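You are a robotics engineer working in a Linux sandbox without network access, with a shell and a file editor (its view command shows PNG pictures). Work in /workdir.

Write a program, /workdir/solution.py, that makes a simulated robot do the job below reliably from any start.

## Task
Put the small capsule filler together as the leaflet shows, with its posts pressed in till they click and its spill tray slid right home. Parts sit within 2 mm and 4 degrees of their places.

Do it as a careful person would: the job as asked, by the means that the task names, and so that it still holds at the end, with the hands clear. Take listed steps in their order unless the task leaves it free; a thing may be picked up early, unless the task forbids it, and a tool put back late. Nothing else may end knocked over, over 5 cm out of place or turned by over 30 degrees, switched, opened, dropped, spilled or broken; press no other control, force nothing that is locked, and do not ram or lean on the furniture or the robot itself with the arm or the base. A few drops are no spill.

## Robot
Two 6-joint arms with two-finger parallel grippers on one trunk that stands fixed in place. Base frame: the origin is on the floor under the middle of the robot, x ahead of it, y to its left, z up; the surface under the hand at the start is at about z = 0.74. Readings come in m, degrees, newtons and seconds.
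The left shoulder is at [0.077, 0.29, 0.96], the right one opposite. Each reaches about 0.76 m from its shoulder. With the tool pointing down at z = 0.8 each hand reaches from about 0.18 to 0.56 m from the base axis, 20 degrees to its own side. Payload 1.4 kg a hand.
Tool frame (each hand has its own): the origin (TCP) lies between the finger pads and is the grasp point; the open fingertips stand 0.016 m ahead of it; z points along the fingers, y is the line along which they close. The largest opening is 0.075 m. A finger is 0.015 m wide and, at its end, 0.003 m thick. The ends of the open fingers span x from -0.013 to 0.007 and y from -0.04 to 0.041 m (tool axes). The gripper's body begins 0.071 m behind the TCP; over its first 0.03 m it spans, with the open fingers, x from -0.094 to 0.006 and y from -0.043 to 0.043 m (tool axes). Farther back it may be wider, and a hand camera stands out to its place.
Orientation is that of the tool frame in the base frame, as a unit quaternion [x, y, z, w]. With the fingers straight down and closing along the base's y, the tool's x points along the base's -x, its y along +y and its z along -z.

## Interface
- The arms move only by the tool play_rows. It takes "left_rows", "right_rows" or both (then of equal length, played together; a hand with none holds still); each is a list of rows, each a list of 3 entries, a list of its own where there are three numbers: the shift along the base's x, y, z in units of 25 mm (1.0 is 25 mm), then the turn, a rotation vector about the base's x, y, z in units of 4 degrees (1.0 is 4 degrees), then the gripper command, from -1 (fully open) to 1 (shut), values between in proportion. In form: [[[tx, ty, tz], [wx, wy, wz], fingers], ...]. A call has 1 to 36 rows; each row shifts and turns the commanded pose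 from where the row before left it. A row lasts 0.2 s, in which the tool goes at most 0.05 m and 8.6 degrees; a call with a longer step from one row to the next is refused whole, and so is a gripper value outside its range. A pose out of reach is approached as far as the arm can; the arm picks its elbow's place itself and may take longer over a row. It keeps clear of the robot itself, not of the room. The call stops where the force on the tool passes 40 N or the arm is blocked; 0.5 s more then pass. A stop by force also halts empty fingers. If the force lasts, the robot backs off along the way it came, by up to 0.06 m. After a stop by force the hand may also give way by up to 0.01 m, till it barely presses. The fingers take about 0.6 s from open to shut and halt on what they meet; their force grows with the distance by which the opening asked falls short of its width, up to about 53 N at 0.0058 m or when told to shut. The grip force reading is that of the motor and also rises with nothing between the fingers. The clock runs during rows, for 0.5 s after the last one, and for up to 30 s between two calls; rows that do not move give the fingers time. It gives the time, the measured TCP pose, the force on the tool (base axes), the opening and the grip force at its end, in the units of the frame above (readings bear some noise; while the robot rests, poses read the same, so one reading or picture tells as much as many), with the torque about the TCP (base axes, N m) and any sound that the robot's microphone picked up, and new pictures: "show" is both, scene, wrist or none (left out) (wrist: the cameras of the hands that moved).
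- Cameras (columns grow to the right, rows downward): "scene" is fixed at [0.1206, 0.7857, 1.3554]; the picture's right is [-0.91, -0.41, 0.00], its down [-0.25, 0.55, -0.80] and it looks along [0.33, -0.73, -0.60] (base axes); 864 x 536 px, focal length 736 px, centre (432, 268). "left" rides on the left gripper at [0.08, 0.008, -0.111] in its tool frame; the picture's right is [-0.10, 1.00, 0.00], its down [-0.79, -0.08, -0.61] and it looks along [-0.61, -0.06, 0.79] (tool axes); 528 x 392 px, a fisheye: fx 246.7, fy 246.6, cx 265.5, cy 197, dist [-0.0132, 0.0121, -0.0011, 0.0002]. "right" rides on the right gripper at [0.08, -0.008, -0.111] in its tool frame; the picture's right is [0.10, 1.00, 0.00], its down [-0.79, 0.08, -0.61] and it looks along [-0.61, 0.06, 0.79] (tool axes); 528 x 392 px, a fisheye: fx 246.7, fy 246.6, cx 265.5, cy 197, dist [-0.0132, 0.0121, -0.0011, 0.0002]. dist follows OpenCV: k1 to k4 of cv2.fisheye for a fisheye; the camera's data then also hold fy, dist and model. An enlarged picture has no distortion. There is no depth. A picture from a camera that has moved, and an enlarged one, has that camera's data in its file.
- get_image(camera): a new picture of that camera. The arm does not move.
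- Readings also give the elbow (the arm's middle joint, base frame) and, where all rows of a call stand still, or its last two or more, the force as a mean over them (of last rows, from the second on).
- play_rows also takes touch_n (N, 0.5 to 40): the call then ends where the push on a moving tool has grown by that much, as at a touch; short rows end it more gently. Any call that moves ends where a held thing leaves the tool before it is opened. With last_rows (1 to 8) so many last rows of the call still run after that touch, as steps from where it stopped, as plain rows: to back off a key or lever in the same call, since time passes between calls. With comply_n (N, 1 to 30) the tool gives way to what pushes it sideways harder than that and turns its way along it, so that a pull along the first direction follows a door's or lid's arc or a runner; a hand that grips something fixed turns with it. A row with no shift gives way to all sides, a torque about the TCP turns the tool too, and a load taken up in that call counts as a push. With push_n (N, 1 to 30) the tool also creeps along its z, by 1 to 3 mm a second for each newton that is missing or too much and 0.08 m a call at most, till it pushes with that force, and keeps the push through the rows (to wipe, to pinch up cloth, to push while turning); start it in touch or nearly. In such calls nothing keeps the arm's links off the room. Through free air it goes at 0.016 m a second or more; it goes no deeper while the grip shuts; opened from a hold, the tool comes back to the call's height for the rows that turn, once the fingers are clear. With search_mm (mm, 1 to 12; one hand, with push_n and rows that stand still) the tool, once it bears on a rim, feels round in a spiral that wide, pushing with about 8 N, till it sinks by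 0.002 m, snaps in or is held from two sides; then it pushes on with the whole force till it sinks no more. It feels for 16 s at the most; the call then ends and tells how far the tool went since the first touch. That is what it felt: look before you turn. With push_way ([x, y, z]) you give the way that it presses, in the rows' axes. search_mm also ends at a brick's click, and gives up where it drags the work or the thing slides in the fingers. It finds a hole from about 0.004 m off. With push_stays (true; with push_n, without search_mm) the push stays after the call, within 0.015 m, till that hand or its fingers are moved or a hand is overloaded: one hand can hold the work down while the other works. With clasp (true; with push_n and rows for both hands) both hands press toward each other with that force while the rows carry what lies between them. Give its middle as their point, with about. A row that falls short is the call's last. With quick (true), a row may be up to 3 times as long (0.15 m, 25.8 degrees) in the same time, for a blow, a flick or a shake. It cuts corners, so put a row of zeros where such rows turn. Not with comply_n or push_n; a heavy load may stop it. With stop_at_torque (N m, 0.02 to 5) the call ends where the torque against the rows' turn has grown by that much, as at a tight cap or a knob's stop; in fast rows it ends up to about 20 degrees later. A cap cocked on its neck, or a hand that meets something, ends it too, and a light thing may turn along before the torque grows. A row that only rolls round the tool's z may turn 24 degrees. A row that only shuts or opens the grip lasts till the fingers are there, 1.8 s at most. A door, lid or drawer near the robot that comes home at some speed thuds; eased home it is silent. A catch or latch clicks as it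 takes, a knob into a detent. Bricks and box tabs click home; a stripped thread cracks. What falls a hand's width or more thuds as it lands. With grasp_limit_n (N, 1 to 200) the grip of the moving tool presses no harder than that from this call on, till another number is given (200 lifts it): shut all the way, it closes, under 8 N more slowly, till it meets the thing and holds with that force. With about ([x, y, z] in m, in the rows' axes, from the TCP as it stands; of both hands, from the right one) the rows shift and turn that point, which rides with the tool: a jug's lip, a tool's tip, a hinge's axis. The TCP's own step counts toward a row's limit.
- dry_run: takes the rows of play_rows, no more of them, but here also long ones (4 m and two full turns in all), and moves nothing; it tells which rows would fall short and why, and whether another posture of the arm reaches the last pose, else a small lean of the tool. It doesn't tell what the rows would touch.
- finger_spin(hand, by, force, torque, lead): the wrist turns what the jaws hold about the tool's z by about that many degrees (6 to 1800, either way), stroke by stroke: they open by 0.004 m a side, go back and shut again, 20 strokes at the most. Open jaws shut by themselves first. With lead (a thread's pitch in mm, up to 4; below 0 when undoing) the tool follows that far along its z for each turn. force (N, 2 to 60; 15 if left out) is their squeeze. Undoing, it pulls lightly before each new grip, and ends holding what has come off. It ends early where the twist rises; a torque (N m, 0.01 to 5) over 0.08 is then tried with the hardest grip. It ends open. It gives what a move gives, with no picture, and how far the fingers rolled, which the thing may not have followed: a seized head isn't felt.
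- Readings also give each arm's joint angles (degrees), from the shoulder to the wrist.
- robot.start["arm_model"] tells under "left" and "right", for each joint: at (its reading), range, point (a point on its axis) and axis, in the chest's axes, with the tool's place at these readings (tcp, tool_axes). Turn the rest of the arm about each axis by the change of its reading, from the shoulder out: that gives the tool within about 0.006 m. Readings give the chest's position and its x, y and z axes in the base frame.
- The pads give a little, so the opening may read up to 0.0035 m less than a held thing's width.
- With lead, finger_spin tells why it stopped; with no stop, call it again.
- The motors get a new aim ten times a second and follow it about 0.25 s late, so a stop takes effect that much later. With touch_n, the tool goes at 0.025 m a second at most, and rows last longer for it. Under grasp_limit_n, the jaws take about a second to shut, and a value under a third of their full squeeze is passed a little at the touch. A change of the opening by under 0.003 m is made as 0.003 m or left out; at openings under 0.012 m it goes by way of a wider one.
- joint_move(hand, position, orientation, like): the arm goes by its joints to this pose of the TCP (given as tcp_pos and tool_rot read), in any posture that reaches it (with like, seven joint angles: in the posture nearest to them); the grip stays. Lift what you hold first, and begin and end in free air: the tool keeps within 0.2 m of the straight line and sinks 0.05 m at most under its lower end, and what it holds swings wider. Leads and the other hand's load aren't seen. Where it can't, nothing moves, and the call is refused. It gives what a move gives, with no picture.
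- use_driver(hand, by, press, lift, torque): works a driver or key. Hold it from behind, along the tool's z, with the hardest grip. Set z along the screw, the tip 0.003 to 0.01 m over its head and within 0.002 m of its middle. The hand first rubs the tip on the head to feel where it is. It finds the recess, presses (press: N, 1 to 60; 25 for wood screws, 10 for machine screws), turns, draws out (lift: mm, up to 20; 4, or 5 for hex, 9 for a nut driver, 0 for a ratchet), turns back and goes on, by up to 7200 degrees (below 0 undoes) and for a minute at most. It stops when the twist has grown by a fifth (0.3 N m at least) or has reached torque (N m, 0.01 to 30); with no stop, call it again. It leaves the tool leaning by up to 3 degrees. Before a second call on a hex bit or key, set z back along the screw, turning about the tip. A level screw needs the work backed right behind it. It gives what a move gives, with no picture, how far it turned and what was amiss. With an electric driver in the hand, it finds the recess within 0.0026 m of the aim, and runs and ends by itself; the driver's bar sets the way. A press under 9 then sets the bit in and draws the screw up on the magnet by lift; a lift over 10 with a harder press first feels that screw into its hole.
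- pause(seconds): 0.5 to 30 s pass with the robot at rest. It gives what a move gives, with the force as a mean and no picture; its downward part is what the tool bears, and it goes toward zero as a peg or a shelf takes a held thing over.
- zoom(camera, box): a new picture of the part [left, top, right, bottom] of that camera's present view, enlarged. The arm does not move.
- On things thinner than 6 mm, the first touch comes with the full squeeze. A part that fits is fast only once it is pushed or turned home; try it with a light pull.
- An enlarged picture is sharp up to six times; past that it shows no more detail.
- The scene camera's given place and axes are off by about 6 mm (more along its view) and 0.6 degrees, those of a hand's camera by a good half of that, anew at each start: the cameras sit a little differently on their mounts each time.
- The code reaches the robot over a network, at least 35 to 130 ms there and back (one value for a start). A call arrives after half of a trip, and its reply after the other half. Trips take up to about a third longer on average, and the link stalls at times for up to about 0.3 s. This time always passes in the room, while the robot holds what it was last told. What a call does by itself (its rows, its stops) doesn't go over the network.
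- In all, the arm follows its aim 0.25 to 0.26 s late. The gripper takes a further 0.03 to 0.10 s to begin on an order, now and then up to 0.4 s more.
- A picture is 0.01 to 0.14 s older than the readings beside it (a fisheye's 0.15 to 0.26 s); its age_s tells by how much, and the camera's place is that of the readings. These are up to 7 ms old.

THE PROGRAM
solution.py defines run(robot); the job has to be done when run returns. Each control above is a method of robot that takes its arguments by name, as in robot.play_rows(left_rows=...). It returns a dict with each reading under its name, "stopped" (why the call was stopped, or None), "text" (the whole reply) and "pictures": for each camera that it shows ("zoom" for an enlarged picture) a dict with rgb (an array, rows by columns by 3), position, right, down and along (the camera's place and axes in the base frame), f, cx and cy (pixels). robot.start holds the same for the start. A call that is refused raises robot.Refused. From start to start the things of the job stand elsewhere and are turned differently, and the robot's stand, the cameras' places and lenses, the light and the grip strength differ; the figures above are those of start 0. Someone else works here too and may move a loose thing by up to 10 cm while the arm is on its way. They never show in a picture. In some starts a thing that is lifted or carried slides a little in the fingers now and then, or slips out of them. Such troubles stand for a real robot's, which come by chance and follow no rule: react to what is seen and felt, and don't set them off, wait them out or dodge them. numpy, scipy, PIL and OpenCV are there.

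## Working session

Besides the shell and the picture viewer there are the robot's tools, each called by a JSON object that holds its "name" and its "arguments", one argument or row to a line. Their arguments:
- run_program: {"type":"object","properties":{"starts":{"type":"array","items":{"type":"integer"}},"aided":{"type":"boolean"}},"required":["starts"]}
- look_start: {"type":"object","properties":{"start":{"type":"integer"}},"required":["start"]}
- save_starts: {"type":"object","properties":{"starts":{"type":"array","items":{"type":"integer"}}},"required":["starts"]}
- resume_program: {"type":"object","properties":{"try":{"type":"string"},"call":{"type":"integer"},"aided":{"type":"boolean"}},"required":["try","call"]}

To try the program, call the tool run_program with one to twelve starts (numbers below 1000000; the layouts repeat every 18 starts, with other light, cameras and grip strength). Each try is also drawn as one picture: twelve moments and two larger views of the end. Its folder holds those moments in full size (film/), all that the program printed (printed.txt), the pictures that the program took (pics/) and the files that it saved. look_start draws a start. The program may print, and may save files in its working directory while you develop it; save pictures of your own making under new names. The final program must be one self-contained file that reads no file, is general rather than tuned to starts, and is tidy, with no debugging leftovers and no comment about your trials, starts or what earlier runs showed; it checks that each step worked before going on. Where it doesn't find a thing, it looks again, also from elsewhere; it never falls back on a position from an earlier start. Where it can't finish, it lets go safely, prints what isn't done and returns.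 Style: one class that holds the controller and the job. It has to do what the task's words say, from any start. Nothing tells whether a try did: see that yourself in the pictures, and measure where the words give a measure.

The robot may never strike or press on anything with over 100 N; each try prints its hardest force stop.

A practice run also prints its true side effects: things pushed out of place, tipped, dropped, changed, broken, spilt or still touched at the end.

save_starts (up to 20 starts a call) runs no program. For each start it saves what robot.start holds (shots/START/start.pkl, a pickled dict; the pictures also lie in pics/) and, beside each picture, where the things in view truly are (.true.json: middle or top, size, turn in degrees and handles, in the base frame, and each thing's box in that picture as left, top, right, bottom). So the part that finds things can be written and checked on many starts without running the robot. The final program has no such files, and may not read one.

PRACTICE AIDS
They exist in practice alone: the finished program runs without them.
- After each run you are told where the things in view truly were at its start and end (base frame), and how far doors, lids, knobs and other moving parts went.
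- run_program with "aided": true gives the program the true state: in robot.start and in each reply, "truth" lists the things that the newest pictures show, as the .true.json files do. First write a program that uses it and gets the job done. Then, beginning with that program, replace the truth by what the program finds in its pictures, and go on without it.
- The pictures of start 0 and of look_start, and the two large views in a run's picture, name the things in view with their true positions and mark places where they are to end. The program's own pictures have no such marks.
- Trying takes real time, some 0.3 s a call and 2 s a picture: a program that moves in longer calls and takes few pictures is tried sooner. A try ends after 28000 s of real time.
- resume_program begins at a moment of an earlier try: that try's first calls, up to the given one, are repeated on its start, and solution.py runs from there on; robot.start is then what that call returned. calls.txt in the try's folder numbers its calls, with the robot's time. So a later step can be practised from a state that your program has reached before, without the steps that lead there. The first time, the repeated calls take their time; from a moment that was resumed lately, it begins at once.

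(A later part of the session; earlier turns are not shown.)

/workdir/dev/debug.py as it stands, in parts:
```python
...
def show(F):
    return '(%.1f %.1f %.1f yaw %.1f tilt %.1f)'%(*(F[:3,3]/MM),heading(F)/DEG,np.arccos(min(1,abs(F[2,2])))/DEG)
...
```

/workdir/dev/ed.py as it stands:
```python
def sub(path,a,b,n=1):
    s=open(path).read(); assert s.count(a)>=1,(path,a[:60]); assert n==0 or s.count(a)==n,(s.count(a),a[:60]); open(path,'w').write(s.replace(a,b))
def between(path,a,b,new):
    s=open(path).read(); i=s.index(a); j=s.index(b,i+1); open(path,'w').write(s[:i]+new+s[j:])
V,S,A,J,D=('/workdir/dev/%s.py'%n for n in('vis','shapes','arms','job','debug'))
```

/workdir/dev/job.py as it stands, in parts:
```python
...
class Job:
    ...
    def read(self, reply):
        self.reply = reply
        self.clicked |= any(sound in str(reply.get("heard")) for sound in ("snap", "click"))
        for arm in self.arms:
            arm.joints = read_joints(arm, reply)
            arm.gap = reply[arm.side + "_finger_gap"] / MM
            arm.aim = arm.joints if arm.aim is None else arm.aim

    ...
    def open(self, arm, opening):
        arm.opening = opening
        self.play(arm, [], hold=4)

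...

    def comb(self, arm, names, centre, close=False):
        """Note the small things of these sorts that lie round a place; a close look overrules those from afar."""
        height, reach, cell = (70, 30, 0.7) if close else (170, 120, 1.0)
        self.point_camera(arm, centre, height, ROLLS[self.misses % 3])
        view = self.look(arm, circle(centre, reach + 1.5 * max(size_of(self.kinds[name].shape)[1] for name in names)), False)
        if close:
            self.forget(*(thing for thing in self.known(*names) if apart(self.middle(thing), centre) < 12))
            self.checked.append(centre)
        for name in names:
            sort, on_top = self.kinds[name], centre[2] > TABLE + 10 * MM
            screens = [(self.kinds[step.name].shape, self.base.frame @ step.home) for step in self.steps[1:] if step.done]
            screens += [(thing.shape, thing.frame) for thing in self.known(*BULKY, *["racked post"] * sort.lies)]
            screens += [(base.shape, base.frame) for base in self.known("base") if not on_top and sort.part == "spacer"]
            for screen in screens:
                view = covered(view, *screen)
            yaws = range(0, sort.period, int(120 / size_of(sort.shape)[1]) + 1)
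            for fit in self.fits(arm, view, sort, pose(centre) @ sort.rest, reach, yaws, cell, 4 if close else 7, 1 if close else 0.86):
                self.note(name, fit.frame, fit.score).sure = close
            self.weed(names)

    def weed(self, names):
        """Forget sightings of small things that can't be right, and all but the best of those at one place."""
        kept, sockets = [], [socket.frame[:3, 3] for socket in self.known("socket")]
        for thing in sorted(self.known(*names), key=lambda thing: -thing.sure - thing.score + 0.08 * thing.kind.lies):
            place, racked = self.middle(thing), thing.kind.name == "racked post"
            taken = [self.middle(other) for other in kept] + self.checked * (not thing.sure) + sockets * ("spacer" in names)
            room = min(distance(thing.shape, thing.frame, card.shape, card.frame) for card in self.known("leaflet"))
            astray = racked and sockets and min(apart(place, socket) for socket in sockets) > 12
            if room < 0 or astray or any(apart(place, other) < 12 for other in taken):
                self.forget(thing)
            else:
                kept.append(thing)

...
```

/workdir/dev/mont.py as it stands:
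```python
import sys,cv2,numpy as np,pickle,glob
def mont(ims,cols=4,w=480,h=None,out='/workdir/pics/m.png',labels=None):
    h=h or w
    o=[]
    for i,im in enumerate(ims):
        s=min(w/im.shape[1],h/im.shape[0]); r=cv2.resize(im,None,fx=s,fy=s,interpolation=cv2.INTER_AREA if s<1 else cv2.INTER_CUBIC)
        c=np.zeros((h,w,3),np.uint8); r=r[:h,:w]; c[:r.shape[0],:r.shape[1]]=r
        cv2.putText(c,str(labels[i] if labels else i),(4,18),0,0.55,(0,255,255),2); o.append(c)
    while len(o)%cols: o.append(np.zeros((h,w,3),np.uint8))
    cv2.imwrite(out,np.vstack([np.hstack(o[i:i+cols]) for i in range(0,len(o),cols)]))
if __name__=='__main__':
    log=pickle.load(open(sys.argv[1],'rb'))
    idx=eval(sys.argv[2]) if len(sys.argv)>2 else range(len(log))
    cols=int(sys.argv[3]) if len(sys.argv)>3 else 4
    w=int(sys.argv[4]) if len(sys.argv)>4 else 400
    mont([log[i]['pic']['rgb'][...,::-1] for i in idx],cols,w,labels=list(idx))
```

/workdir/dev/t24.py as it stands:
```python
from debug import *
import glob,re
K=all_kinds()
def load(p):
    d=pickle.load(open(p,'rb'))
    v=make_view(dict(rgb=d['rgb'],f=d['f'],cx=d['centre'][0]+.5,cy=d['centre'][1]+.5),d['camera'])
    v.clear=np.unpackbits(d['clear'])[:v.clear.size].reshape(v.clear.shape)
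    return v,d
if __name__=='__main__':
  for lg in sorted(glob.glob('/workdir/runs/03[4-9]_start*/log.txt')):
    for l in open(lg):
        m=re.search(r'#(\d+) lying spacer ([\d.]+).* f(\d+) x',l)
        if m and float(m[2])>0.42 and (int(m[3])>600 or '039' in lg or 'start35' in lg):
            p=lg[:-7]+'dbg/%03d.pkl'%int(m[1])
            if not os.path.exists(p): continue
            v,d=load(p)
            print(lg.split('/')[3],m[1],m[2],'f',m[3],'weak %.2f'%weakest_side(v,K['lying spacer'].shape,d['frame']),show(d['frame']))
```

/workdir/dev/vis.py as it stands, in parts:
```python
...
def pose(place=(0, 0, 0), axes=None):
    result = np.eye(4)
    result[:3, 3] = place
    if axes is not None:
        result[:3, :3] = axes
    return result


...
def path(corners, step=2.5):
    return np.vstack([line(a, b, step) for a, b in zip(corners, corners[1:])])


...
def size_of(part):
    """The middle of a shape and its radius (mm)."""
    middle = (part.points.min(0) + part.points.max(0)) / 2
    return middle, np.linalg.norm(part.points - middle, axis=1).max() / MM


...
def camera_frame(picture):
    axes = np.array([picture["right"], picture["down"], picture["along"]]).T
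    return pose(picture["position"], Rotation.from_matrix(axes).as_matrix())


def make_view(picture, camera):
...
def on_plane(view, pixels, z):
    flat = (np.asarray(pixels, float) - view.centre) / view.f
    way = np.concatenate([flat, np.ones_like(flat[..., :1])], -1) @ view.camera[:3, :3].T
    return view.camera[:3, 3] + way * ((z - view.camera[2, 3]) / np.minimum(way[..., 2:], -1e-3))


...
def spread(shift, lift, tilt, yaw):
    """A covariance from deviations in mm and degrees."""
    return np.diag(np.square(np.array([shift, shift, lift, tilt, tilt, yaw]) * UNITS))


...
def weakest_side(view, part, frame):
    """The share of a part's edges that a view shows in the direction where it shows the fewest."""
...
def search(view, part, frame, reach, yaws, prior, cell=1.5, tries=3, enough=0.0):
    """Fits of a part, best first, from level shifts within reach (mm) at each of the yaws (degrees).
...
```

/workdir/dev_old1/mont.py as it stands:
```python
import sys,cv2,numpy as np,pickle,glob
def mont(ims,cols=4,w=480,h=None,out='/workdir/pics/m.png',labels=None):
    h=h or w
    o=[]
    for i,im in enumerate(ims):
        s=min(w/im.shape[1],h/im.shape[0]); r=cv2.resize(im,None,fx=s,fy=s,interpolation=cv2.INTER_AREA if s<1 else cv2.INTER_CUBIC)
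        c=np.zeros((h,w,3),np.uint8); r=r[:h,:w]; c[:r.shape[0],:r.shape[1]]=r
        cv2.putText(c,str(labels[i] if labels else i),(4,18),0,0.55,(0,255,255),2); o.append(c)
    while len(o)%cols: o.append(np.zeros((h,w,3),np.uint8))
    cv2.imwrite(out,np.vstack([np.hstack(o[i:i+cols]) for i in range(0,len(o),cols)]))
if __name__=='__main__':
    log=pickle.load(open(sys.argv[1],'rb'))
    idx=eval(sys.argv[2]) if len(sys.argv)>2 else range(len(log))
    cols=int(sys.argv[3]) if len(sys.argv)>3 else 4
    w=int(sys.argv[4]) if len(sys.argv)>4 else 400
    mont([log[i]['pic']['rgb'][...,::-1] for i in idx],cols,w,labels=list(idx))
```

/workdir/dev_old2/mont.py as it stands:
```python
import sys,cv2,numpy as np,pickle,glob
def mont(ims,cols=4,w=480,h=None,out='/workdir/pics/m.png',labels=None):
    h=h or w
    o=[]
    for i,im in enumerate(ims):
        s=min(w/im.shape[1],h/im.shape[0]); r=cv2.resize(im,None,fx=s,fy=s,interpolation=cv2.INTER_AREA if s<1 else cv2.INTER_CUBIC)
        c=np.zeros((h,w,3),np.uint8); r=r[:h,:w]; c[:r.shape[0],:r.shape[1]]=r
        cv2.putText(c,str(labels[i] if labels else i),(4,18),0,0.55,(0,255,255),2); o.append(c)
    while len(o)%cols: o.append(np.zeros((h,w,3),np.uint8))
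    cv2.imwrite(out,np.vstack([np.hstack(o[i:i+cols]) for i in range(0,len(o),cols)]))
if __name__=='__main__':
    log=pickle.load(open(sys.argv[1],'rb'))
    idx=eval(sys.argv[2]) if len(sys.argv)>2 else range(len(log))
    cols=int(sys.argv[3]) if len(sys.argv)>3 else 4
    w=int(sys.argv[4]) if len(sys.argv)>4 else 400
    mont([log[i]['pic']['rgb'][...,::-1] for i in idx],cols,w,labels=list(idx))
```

View /workdir/pics/m.png

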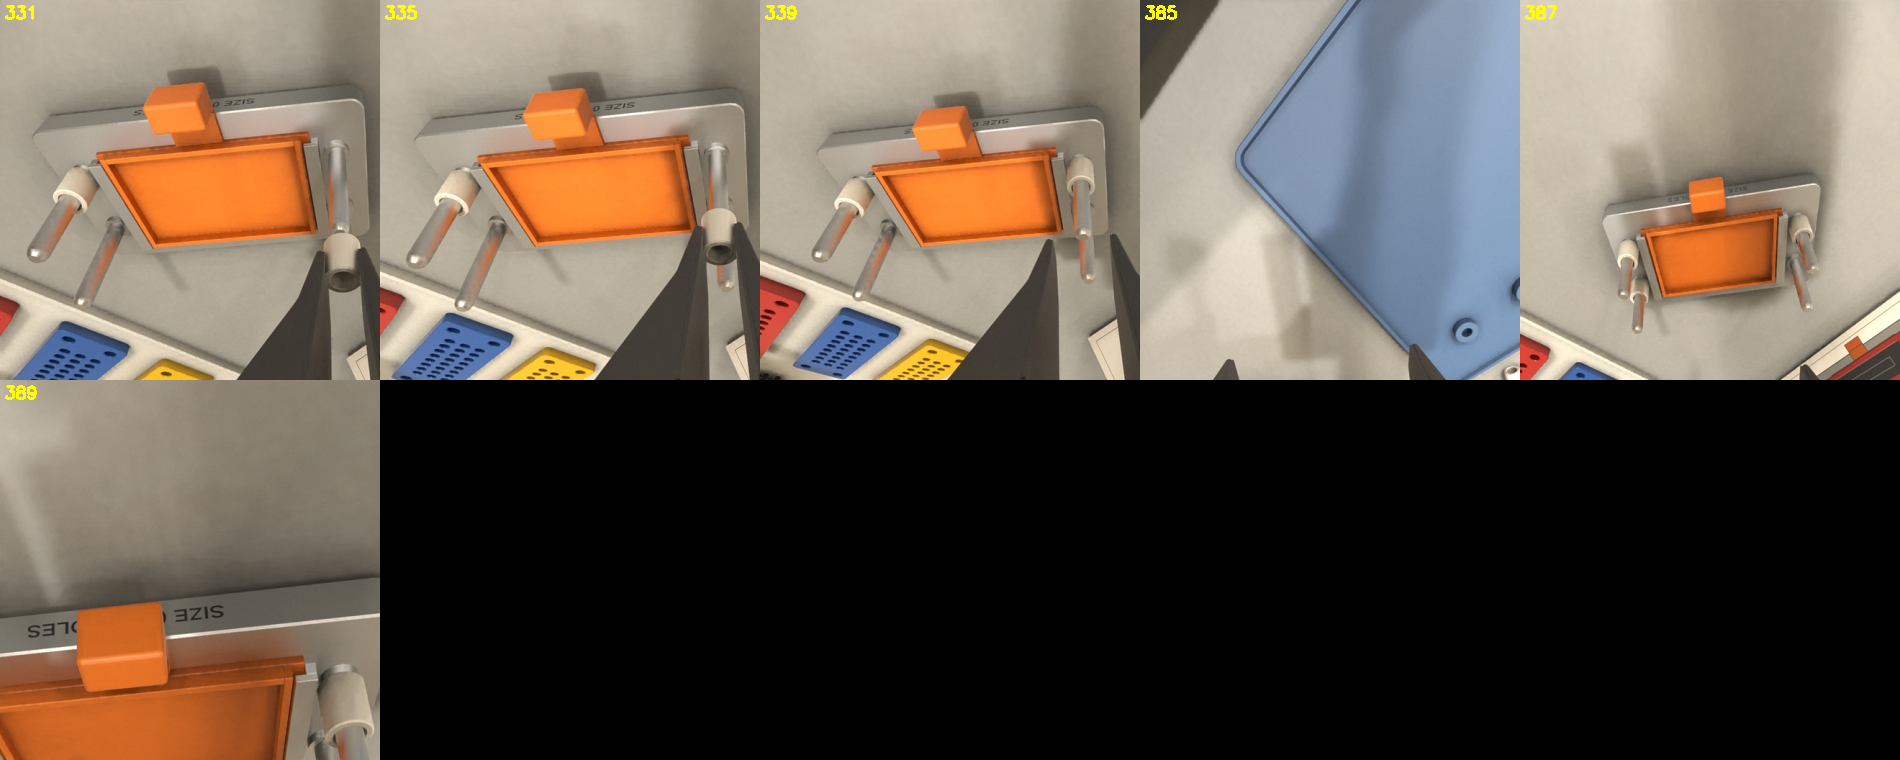

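```bash
cd /workdir; python3 - <<'E'
import sys,glob,cv2
sys.path.insert(0,'dev')
from mont import mont
fs=[f for f in sorted(glob.glob('runs/038_start47/pics/*_zoom.png')) if 378<int(f.split('/')[-1][:3])<452]
mont([cv2.imread(f) for f in fs],8,245,labels=[f.split('/')[-1][:3] for f in fs])
E
```

```text
(no output)
```

View /workdir/pics/m.png

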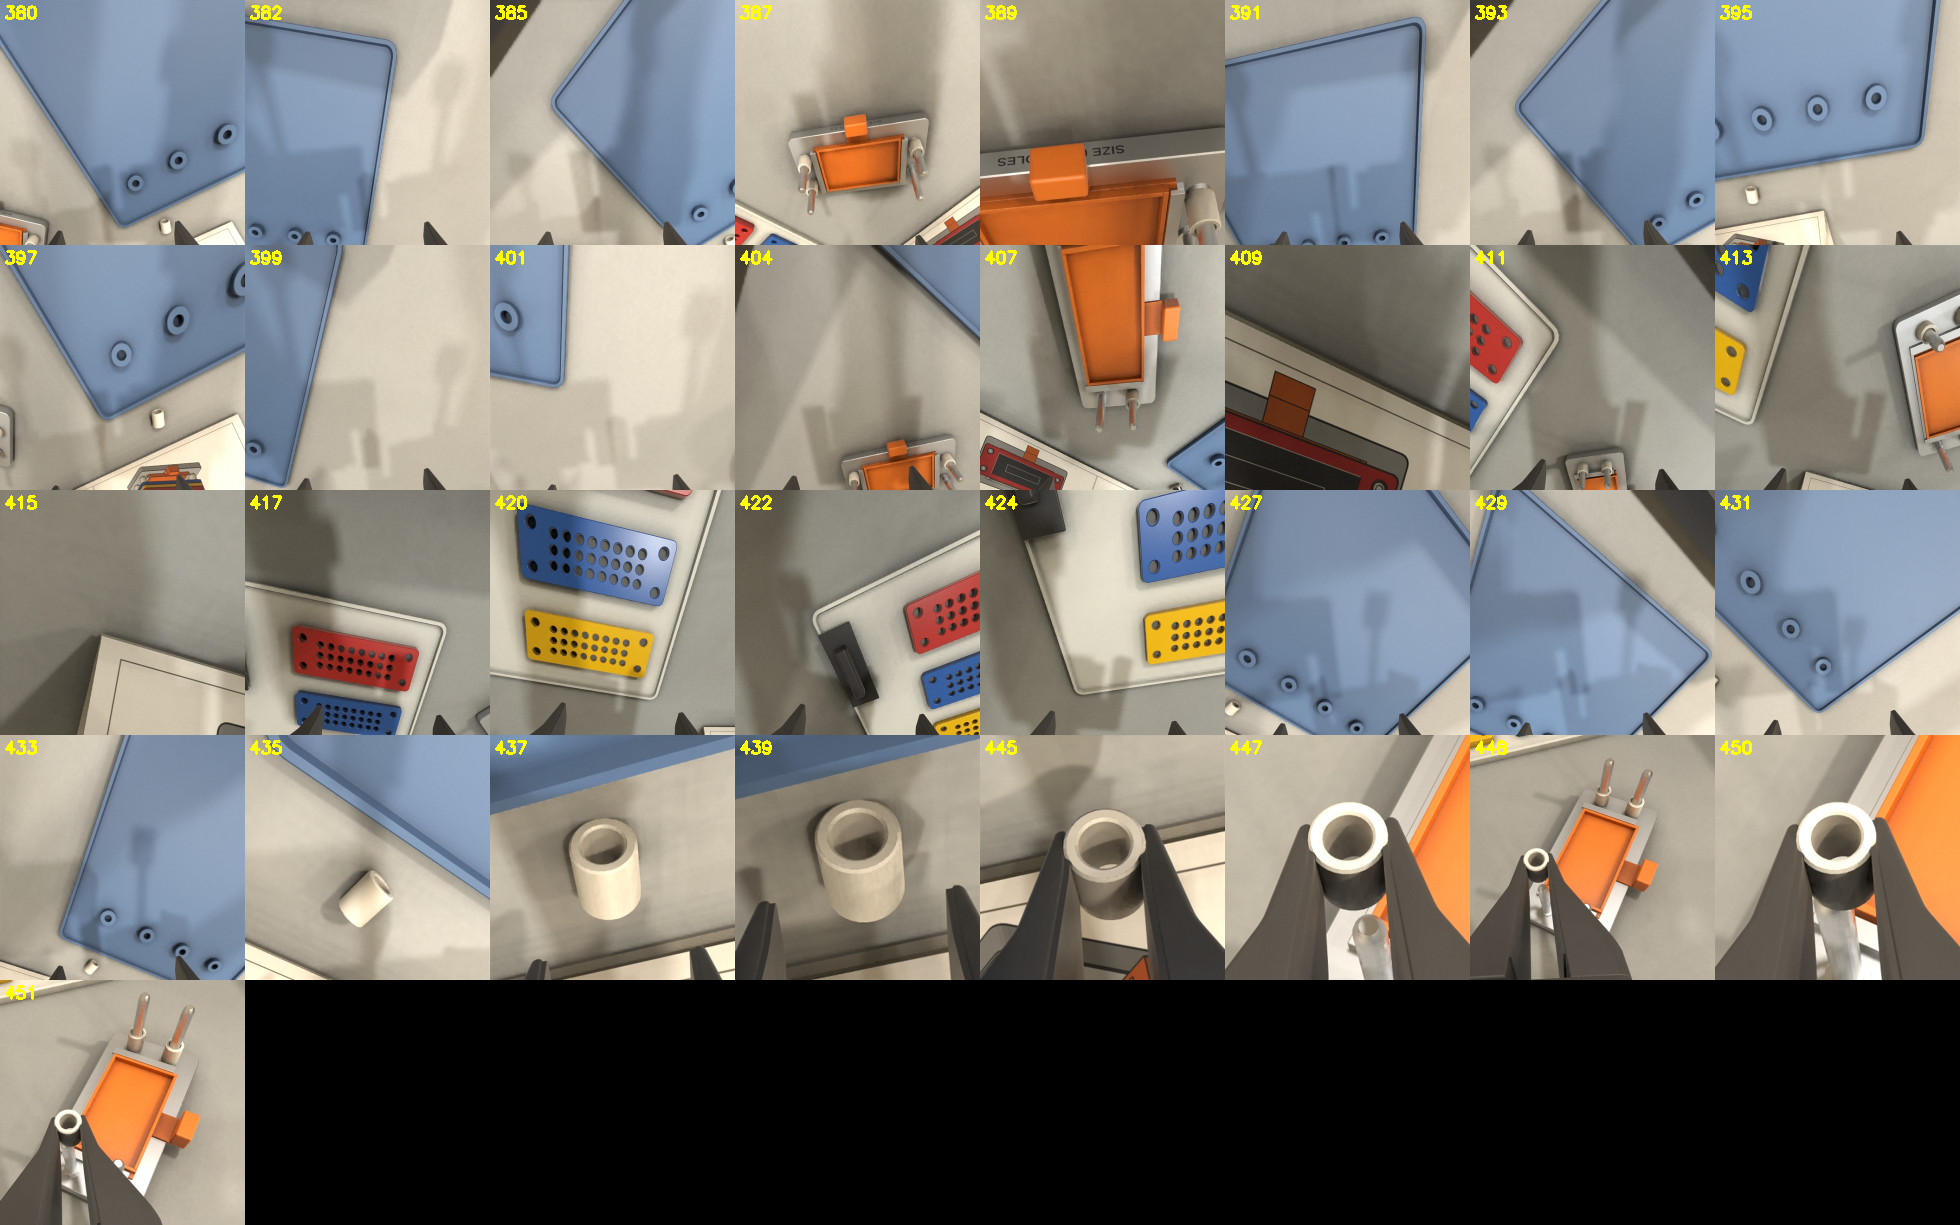

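```bash
cd /workdir; python3 - <<'E'
import sys,glob,cv2,json
sys.path.insert(0,'dev')
from mont import mont
fs=[f for f in sorted(glob.glob('runs/038_start47/pics/*_zoom.png')) if 850<json.load(open(f[:-3]+'json'))['f']<1000 or 55<int(f.split('/')[-1][:3])<68]
print(len(fs))
mont([cv2.imread(f) for f in fs],5,380,labels=[f.split('/')[-1][:3] for f in fs])
E
```

```text
10
```

View /workdir/pics/m.png

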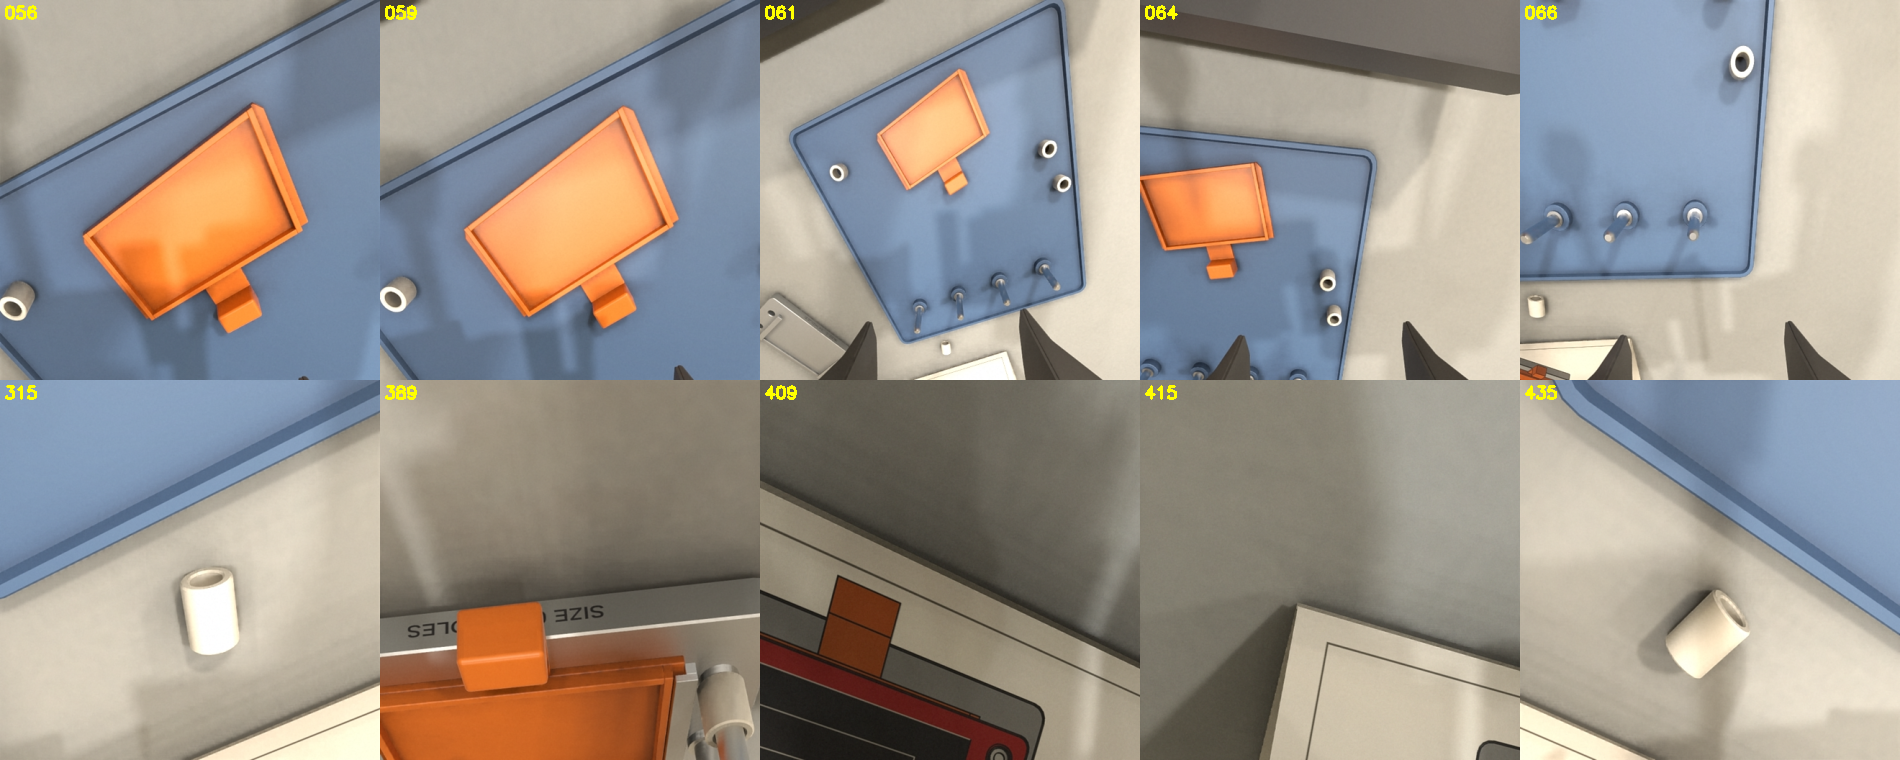

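```bash
cd /workdir/dev; cat > t25.py <<'E'
from t24 import *
import json
def pic(f):
    d=json.load(open(f+'.json')); d['rgb']=cv2.imread(f+'.png')[...,::-1].copy()
    return make_view(d,camera_frame(d))
v=pic('/workdir/runs/038_start47/pics/315_zoom')
sort=K['lying spacer']
for z in (0.735,0.740,0.744,0.75,0.7586):
    c=on_plane(v,(270,290),z)
    fits=search(v,sort.shape,pose(c)@sort.rest,30,range(0,180,int(120/size_of(sort.shape)[1])+1),spread(8,2.5,.7,5),0.7,4,0.64)
    print(z,[(round(f.score,2),round(weakest_side(v,sort.shape,f.frame),2),show(f.frame)) for f in fits[:2]])
E
python3 t25.py; cd ..; python3 - <<'E'
import sys,glob,cv2,json
sys.path.insert(0,'dev')
from mont import mont
fs=[f for f in sorted(glob.glob('runs/038_start53/pics/*_zoom.png')) if 850<json.load(open(f[:-3]+'json'))['f']<1000]
print(len(fs))
mont([cv2.imread(f) for f in fs],5,300,labels=[f.split('/')[-1][:3] for f in fs])
E
```

```text
0.735 [(np.float64(0.63), np.float64(0.56), '(508.3 183.6 746.3 yaw -13.2 tilt 89.6)'), (np.float64(0.63), np.float64(0.55), '(508.4 183.6 746.3 yaw -11.1 tilt 89.6)')]
0.74 [(np.float64(0.63), np.float64(0.57), '(508.1 183.7 746.9 yaw -12.6 tilt 89.5)'), (np.float64(0.63), np.float64(0.57), '(508.2 183.7 746.8 yaw -11.3 tilt 89.5)')]
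0.744 [(np.float64(0.63), np.float64(0.57), '(508.0 183.7 747.2 yaw -11.3 tilt 89.4)'), (np.float64(0.63), np.float64(0.57), '(508.0 183.7 747.2 yaw -12.5 tilt 89.4)')]
0.75 [(np.float64(0.4), np.float64(0.21), '(511.5 190.0 756.5 yaw -101.7 tilt 89.7)'), (np.float64(0.39), np.float64(0.34), '(505.8 184.7 751.7 yaw -16.4 tilt 89.9)')]
0.7586 [(np.float64(0.39), np.float64(0.28), '(500.4 185.0 767.0 yaw 168.7 tilt 89.8)'), (np.float64(0.38), np.float64(0.14), '(509.0 190.4 765.0 yaw -101.7 tilt 89.7)')]
6
```

View /workdir/pics/m.png

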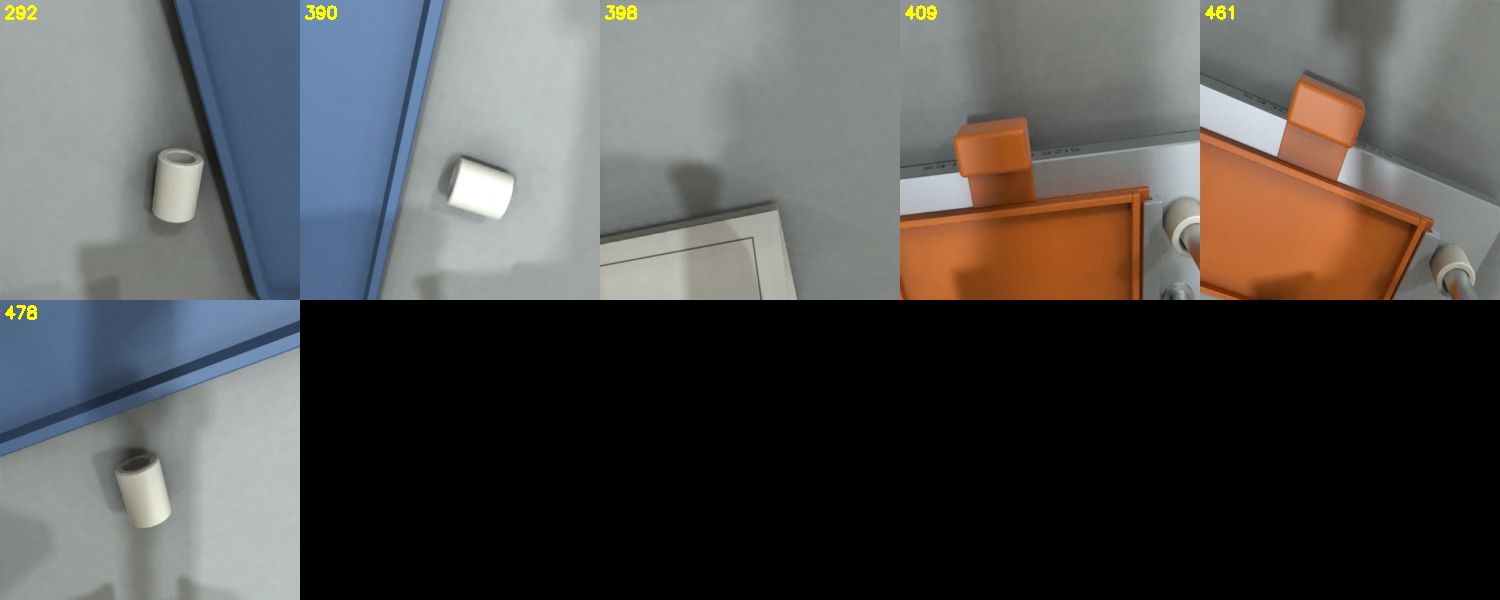

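```bash
cd /workdir; python3 - <<'E'
import sys; sys.path.insert(0,'dev')
from ed import *
s=open(J).read(); i=s.index('    def comb('); print(s[i:s.index('    def weed(')])
E
grep -l "left the tool" runs/*/log.txt runs/*/printed.txt | while read f; do echo "$f: $(grep -E 'left the tool|\] grip ' $f | grep -B1 -E 'TROUBLE.*left the tool|Trying' | cut -c1-60 | tr '\n' '|')"; done; head -5 runs/038_start42/calls.txt; grep -n -i -E "stop|left the" runs/038_start42/calls.txt | head
```

```text
    def comb(self, arm, names, centre, close=False):
        """Note the small things of these sorts that lie round a place; a close look overrules those from afar."""
        height, reach, cell = (70, 30, 0.7) if close else (170, 120, 1.0)
        self.point_camera(arm, centre, height, ROLLS[self.misses % 3])
        view = self.look(arm, circle(centre, reach + 1.5 * max(size_of(self.kinds[name].shape)[1] for name in names)), False)
        if close:
            self.forget(*(thing for thing in self.known(*names) if apart(self.middle(thing), centre) < 12))
            self.checked.append(centre)
        for name in names:
            sort, on_top = self.kinds[name], centre[2] > TABLE + 10 * MM
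            screens = [(self.kinds[step.name].shape, self.base.frame @ step.home) for step in self.steps[1:] if step.done]
            screens += [(thing.shape, thing.frame) for thing in self.known(*BULKY, *["racked post"] * sort.lies)]
            screens += [(base.shape, base.frame) for base in self.known("base") if not on_top and sort.part == "spacer"]
            for screen in screens:
                view = covered(view, *screen)
            yaws = range(0, sort.period, int(120 / size_of(sort.shape)[1]) + 1)
            for fit in self.fits(arm, view, sort, pose(centre) @ sort.rest, reach, yaws, cell, 4 if close else 7, 1 if close else 0.86):
                self.note(name, fit.frame, fit.score).sure = close
            self.weed(names)


runs/023_start9/log.txt: [88] reply {'stopped': 'stopped in row 13 (right hand): the |[88] TROUBLE the right arm stopped: stopped in row 13 (right|
runs/029_start9/log.txt: [415] reply {'stopped': 'stopped in row 9 (right hand): the |[415] TROUBLE the right arm stopped: stopped in row 9 (right|--|[464] reply {'stopped': 'stopped in row 7 (right hand): the |[464] TROUBLE the right arm stopped: stopped in row 7 (right|
runs/030_start10/log.txt: [268] reply {'stopped': 'stopped in row 21 (left hand): the |[268] TROUBLE the left arm stopped: stopped in row 21 (left |
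runs/039_start42/log.txt: [88] reply {'stopped': 'stopped in row 15 (right hand): the |[88] TROUBLE the right arm stopped: stopped in row 15 (right|
runs/023_start9/printed.txt: Trying again: the right arm stopped: stopped in row 13 (righ|
runs/038_start42/printed.txt: Trying again: the right arm stopped: stopped in row 5 (right|
1 1.9 s play_rows
2 3.6 s play_rows
3 5.2 s play_rows
4 5.3 s zoom
5 7.3 s play_rows
```

```bash
cd /workdir; for x in "029_start9 415" "029_start9 464" "030_start10 268" "023_start9 88"; do set -- $x; echo "== $x"; grep -B7 -A6 "^\[$2\] TROUBLE" runs/$1/log.txt | cut -c1-130; done; python3 - <<'E'
import sys,glob,cv2,json
sys.path.insert(0,'dev')
from mont import mont
fs=[f for f in sorted(glob.glob('runs/038_start42/pics/*_zoom.png'))][-62:-22]
mont([cv2.imread(f) for f in fs],10,195,labels=[f.split('/')[-1][:3] for f in fs])
E
```

```text
== 029_start9 415
[411] trim 2 [ 0.35 -0.13]
[411] at grip [ 0.76 -0.16  0.86 -0.09 -0.37 -0.33]
[412] gap 53.2 54
[414] #177 held yellow plate 0.64 (476.5 -335.5 764.3 yaw 89.5 tilt 0.7) 381 f461 x65..460 y5..530
[414] in hand [-0.87  0.04 -0.08 -0.63 -0.18 -0.09] 53.2
[414] bring 0.48
[415] reply {'stopped': 'stopped in row 9 (right hand): the held thing left the tool; the commanded pose is now the measured one',
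[415] TROUBLE the right arm stopped: stopped in row 9 (right hand): the held thing left the tool; the commanded pose is now the me
[418] #178 assembly 0.61 (344.0 -61.2 739.0 yaw -136.1 tilt 0.7) 263 f502 x69..461 y-102..529
[419] #179 set yellow plate 0.71 (343.3 -61.7 776.3 yaw -136.5 tilt 0.7) 357 f502 x118..411 y-18..528
[421] #180 assembly 0.50 (344.3 -58.9 739.6 yaw -136.0 tilt 2.9) 475 f508 x7..521 y-69..527
[422] #181 set yellow plate 0.63 (344.7 -60.8 777.8 yaw -136.2 tilt 0.3) 394 f541 x1..527 y14..518
[424] #182 assembly 0.49 (345.0 -63.9 741.0 yaw -136.1 tilt 3.2) 352 f490 x18..508 y-103..528
[425] #183 set yellow plate 0.71 (343.7 -63.2 777.4 yaw -137.1 tilt 0.6) 393 f488 x34..497 y4..528
== 029_start9 464
[458] #197 red plate 0.74 0.55 0.49 (307.6 -332.6 744.2 yaw 89.4 tilt 0.5) 431 f479 x82..445 y5..530
[460] #198 red plate 0.71 0.71 0.71 (307.2 -332.3 742.7 yaw 89.4 tilt 0.9) 431 f503 x85..441 y5..528
[461] trim 0 [-2.91  0.41]
[462] trim 1 [-0.47  0.86]
[462] at grip [ 0.16  0.89  0.51 -0.03 -0.12 -0.21]
[463] gap 53.2 54
[464] reply {'stopped': 'stopped in row 7 (right hand): the held thing left the tool; the commanded pose is now the measured one',
[464] TROUBLE the right arm stopped: stopped in row 7 (right hand): the held thing left the tool; the commanded pose is now the me
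[467] #199 red plate 0.62 0.62 0.62 0.47 0.45 (306.4 -331.9 742.9 yaw 89.4 tilt 1.3) 468 f463 x-36..564 y-164..528
[467] grip red plate 3.84 0 8
[469] #200 red plate 0.74 0.73 0.55 (308.9 -332.5 743.0 yaw 89.9 tilt 0.6) 431 f472 x78..448 y5..530
[471] #201 red plate 0.72 0.72 0.72 (308.9 -332.8 742.2 yaw 89.9 tilt 0.8) 431 f506 x85..440 y4..528
[472] trim 0 [-3.01 -1.21]
[473] trim 1 [-0.37 -0.31]
== 030_start10 268
[264] trim 0 [-0.54 -0.03]
[264] at grip [-0.12  0.04  0.77 -0.09  0.41 -0.02]
[265] gap 6.6 8
[267] #113 held post 0.67 (463.9 320.6 766.9 yaw 3.2 tilt 0.7) 82 f1140 x115..417 y3..528
[267] in hand [-0.08  0.    0.15  0.18 -0.11 -0.06] 6.6
[267] bring 0.06
[268] reply {'stopped': 'stopped in row 21 (left hand): the held thing left the tool; the commanded pose is now the measured one',
[268] TROUBLE the left arm stopped: stopped in row 21 (left hand): the held thing left the tool; the commanded pose is now the mea
[270] #114 assembly 0.61 (346.6 24.1 741.0 yaw -131.7 tilt 0.8) 1020 f366 x-14..545 y25..459
[271] #115 set post 0.11 (317.6 -32.8 749.9 yaw -131.7 tilt 1.8) 109 f1813 x135..390 y7..534
[273] #116 assembly 0.55 (348.6 25.4 741.5 yaw -131.3 tilt 0.7) 1027 f514 x-2..524 y37..497
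[274] #117 set post 0.15 (319.9 -31.7 750.0 yaw -131.3 tilt 1.8) 110 f1806 x141..384 y4..535
[276] #118 assembly 0.61 (347.0 23.9 741.9 yaw -131.4 tilt 0.7) 678 f527 x-56..650 y-881..495
[277] #119 set post 0.10 (317.8 -33.0 752.7 yaw -131.4 tilt 1.2) 109 f1819 x145..393 y8..533
== 023_start9 88
[80] #43 base 0.58 0.58 0.58 (467.6 -67.8 739.3 yaw -52.4 tilt 0.5) 507
[82] #44 base 0.54 0.54 0.54 (466.9 -67.1 737.0 yaw -52.2 tilt 0.5) 494
[83] hook [-1.78 -0.42  7.66 -0.04 -0.3  -0.04]
[84] hooked [ 0.92 -0.05  6.26 -0.54  0.42 -0.12]
[85] down [ 0.48  1.01  1.03 -0.43  0.33 -0.02]
[86] gap 71.4 71
[88] reply {'stopped': 'stopped in row 13 (right hand): the held thing left the tool; the commanded pose is now the measured one',
[88] TROUBLE the right arm stopped: stopped in row 13 (right hand): the held thing left the tool; the commanded pose is now the me
[91] #45 base 0.56 0.55 0.55 0.46 0.44 (420.5 -69.8 739.5 yaw -84.8 tilt 0.4) 581
[94] #46 base 0.55 0.55 0.55 0.55 0.41 (417.2 -90.2 739.4 yaw -85.6 tilt 0.4) 565
[94] adjusted [1. 2. 3. 3. 1. 2. 2. 1. 1. 2. 2. 2. 1. 1. 5. 1. 2. 3. 5. 4. 1.] [ 0.    0.36  0.6   1.34  0.68 -2.76] [ 8.85 -6.99 
[94] base goal (417.3 -90.1 740.0 yaw -85.6 tilt 0.0) (344.2 -62.1 740.0 yaw -136.5 tilt 0.0)
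[94] grip base 0.0 180 8
[97] #47 base 0.61 0.35 0.35 (420.1 -65.7 738.1 yaw -84.4 tilt 0.4) 503
```

View /workdir/pics/m.png

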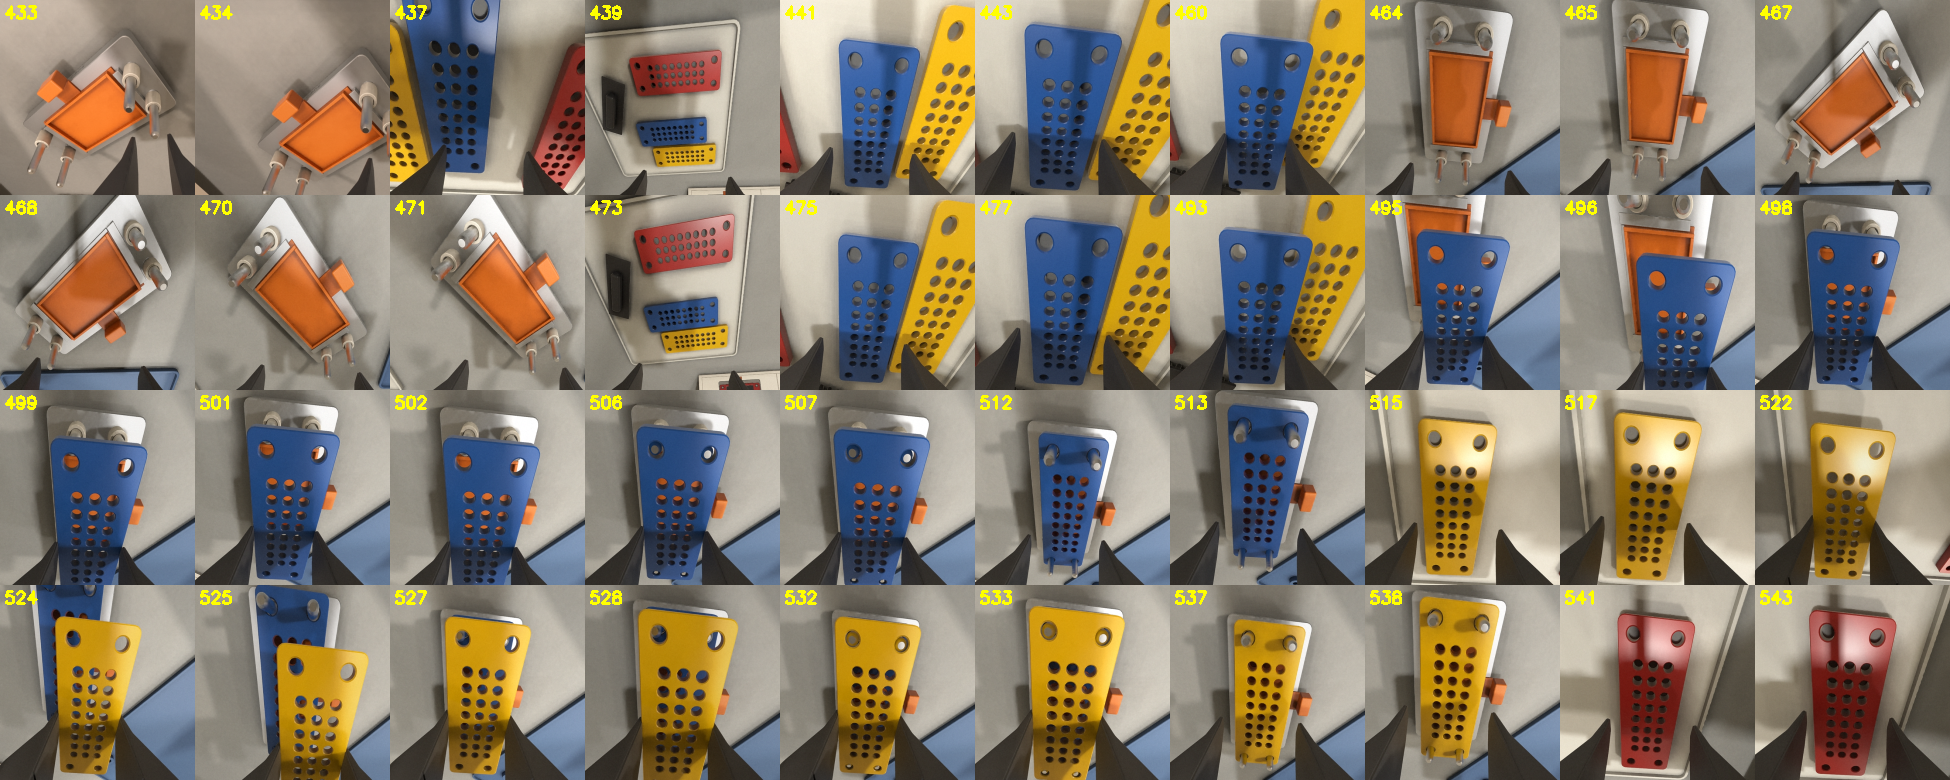

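```bash
cd /workdir; grep -n -A48 "saved step8" runs/039_start42/log.txt | cut -c1-150; sed -n 486,523p dev/job.py
```

```text
386:[365] saved step8
387-[365] cpu 69 real 351 sim 618
388-[367] #160 spacer 0.84 0.44 0.28 0.27 0.26 (374.8 257.7 743.4 yaw 0.0 tilt 0.3) 83 f501 x0..527 y-70..528
389-[367] #161 lying spacer 0.38 0.37 0.35 0.34 0.33 (442.1 105.5 751.1 yaw 62.7 tilt 89.7) 111 f501 x0..527 y-70..528
390-[369] #162 spacer 0.87 0.30 0.28 0.20 (373.1 257.2 742.6 yaw 0.3 tilt 0.7) 82 f909 x22..503 y8..529
391-[369] #163 lying spacer 0.32 0.26 0.23 0.22 (376.2 264.0 750.1 yaw -93.3 tilt 89.8) 110 f909 x22..503 y8..529
392-[369] grip spacer 1.88 -30 13
393-[371] #164 spacer 0.89 0.89 0.89 (373.2 257.4 742.3 yaw 0.5 tilt 0.9) 83 f1803 x3..530 y3..527
394-[373] #165 spacer 0.87 0.87 0.87 (372.7 257.1 741.9 yaw 0.6 tilt 1.1) 83 f1969 x58..474 y44..485
395-[374] trim 0 [-3.31 -0.36]
396-[375] trim 1 [-2.16  0.56]
397-[376] trim 2 [-0.71  0.36]
398-[376] at grip [-0.55 -0.27  0.32 -0.25  0.02  0.93]
399-[377] gap 12.1 14
400-[379] #166 held spacer 0.72 (378.1 256.2 769.1 yaw -8.1 tilt 0.7) 54 f1920 x1..531 y12..521
401-[379] in hand [-0.22 -0.13 -0.28  0.53  0.2  -0.19] 12.1
402-[379] bring 1.38
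403-[381] #167 held spacer 0.66 (405.9 -56.4 833.7 yaw -52.6 tilt 0.5) 54 f1920 x0..531 y18..523
404-[381] in hand [-0.11  0.    0.19  0.26  0.15 -0.1 ] 12.1
405-[382] #168 assembly 0.50 (346.3 -78.0 739.4 yaw -142.9 tilt 0.9) 1287 f534 x11..525 y5..530
406-[384] #169 held spacer 0.69 (403.7 -52.4 812.2 yaw -52.6 tilt 1.2) 54 f1920 x2..531 y13..520
407-[384] in hand [-0.02 -0.01  0.01  0.11  0.05 -0.04] 12.1
408-[385] #170 assembly 0.50 (348.0 -77.0 738.8 yaw -142.8 tilt 1.1) 1330 f615 x8..526 y4..531
409-[387] #171 held spacer 0.70 (405.6 -51.8 811.9 yaw -52.6 tilt 1.3) 55 f1920 x2..531 y13..520
410-[387] in hand [-0.02  0.01  0.02  0.06  0.04 -0.02] 12.1
411-[388] #172 assembly 0.50 (348.2 -77.0 738.8 yaw -142.7 tilt 1.0) 1328 f611 x9..524 y4..529
412-[390] #173 held spacer 0.70 (406.8 -52.9 814.9 yaw -52.2 tilt 1.1) 55 f1920 x2..531 y18..523
413-[390] in hand [-0.03 -0.    0.08  0.06 -0.01 -0.02] 12.1
414-[391] #174 assembly 0.50 (348.0 -76.9 738.7 yaw -142.7 tilt 1.0) 1314 f608 x12..524 y6..530
415-[391] trim 0 [-1.6   1.89]
416-[392] trim 1 [ 0.5  -0.05]
417-[393] trim 2 [-0.34 -0.11]
418-[393] lined up 54.0 [-0.07 -0.49 53.06 -0.32  0.34  0.24]
419-[394] dipped 54.0 [-0.16  0.1  51.65 -0.18  0.34  0.34]
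420-[395] lowered 46.0 [ 0.95  0.76 48.03  0.12  0.1   0.43]
421-[396] #175 held spacer 0.72 (407.9 -52.9 804.5 yaw -52.2 tilt 0.9) 55 f1920 x3..531 y18..523
422-[396] in hand [-0.03  0.    0.04 -0.02 -0.    0.01] 12.1
423-[397] #176 assembly 0.48 (347.6 -77.2 739.2 yaw -142.8 tilt 1.1) 1324 f597 x8..527 y3..530
424-[398] lowered 1 [ 1.79  0.72  0.91 -0.08  0.04  0.56]
425-[401] #177 assembly 0.53 (347.2 -78.3 739.9 yaw -142.8 tilt 0.6) 1194 f531 x3..531 y3..531
426-[402] #178 set spacer 0.76 (406.5 -53.7 760.3 yaw -142.8 tilt 0.5) 53 f1357 x148..382 y3..529
427-[402] lies [0.03 0.21 2.08 0.03 0.1  0.  ]
428-[402] grip spacer 3.09 90 22
429-[404] #179 spacer 0.66 0.64 0.30 (405.4 -56.0 757.8 yaw -142.8 tilt 0.5) 59 f1806 x0..529 y14..519
430-[406] #180 spacer 0.69 0.66 0.65 (406.0 -55.3 757.2 yaw -142.8 tilt 0.5) 53 f1969 x54..477 y52..486
431-[407] trim 0 [-1.29  0.33]
432-[408] at grip [-0.6  -0.04 -0.78 -0.18 -0.32  0.64]
433-[409] gap 12.1 14
434-[410] #181 held spacer 0.75 (405.5 -53.9 757.8 yaw -46.6 tilt 0.6) 19 f1924 x5..534 y27..510
            if price > 3 * AWKWARD:
                self.forget(thing)
                raise Trouble(f"there is no way to take the {thing.kind.name}")
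            self.trace("grip", thing.kind.name, price, grip.heading, grip.lean)
            tool = grip_pose(grip, self.stance(arm, thing.kind, thing.frame))
            hover = (carry(thing.frame, thing.shape.points)[:, 2].max() - carry(tool, PINCH)[2]) / MM + 8
            arm.opening = grip.opening
            self.travel(arm, raised(tool, hover + 17))
            if not self.locate(arm, thing):
                return None
            truer = grip_pose(grip, self.stance(arm, thing.kind, thing.frame))
            if np.abs(difference(truer, tool) / UNITS).max() < 8:
                self.move(arm, raised(truer, hover), pace=12)
                return grip if self.locate(arm, thing, 6) else None
        return None

    def take(self, arm, thing, grip):
        """Go down round a thing and shut the fingers on it; false if they came up empty."""
        stance = self.stance(arm, thing.kind, thing.frame)
        tool, frame = grip_pose(grip, stance), stance @ thing.kind.rest
        self.move(arm, raised(tool, 3), pace=8)
        self.trim(arm, PINCH, carry(tool, PINCH), 1.5)
        for _ in range(3):
            height = difference(self.tool(arm), tool)[2] / MM
            if height > 1.2:
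                self.dip(arm, PINCH, height + 0.3)
        self.trace("at grip", difference(self.tool(arm), tool) / UNITS)
        return self.shut(arm, thing, frame, grip)

    def shut(self, arm, thing, frame, grip):
        self.open(arm, 0)
        self.trace("gap", arm.gap, grip.width)
        if not max(3.5, grip.width - 6) < arm.gap < grip.width + 2:
            self.open(arm, grip.opening)
            self.rise(arm)
            return False
        pinched = carry(inverse(frame), carry(grip_pose(grip, frame @ inverse(thing.kind.rest)), PINCH))
        thing.grip, thing.gap, thing.opening = inverse(self.tool(arm)) @ frame, arm.gap, grip.opening
```

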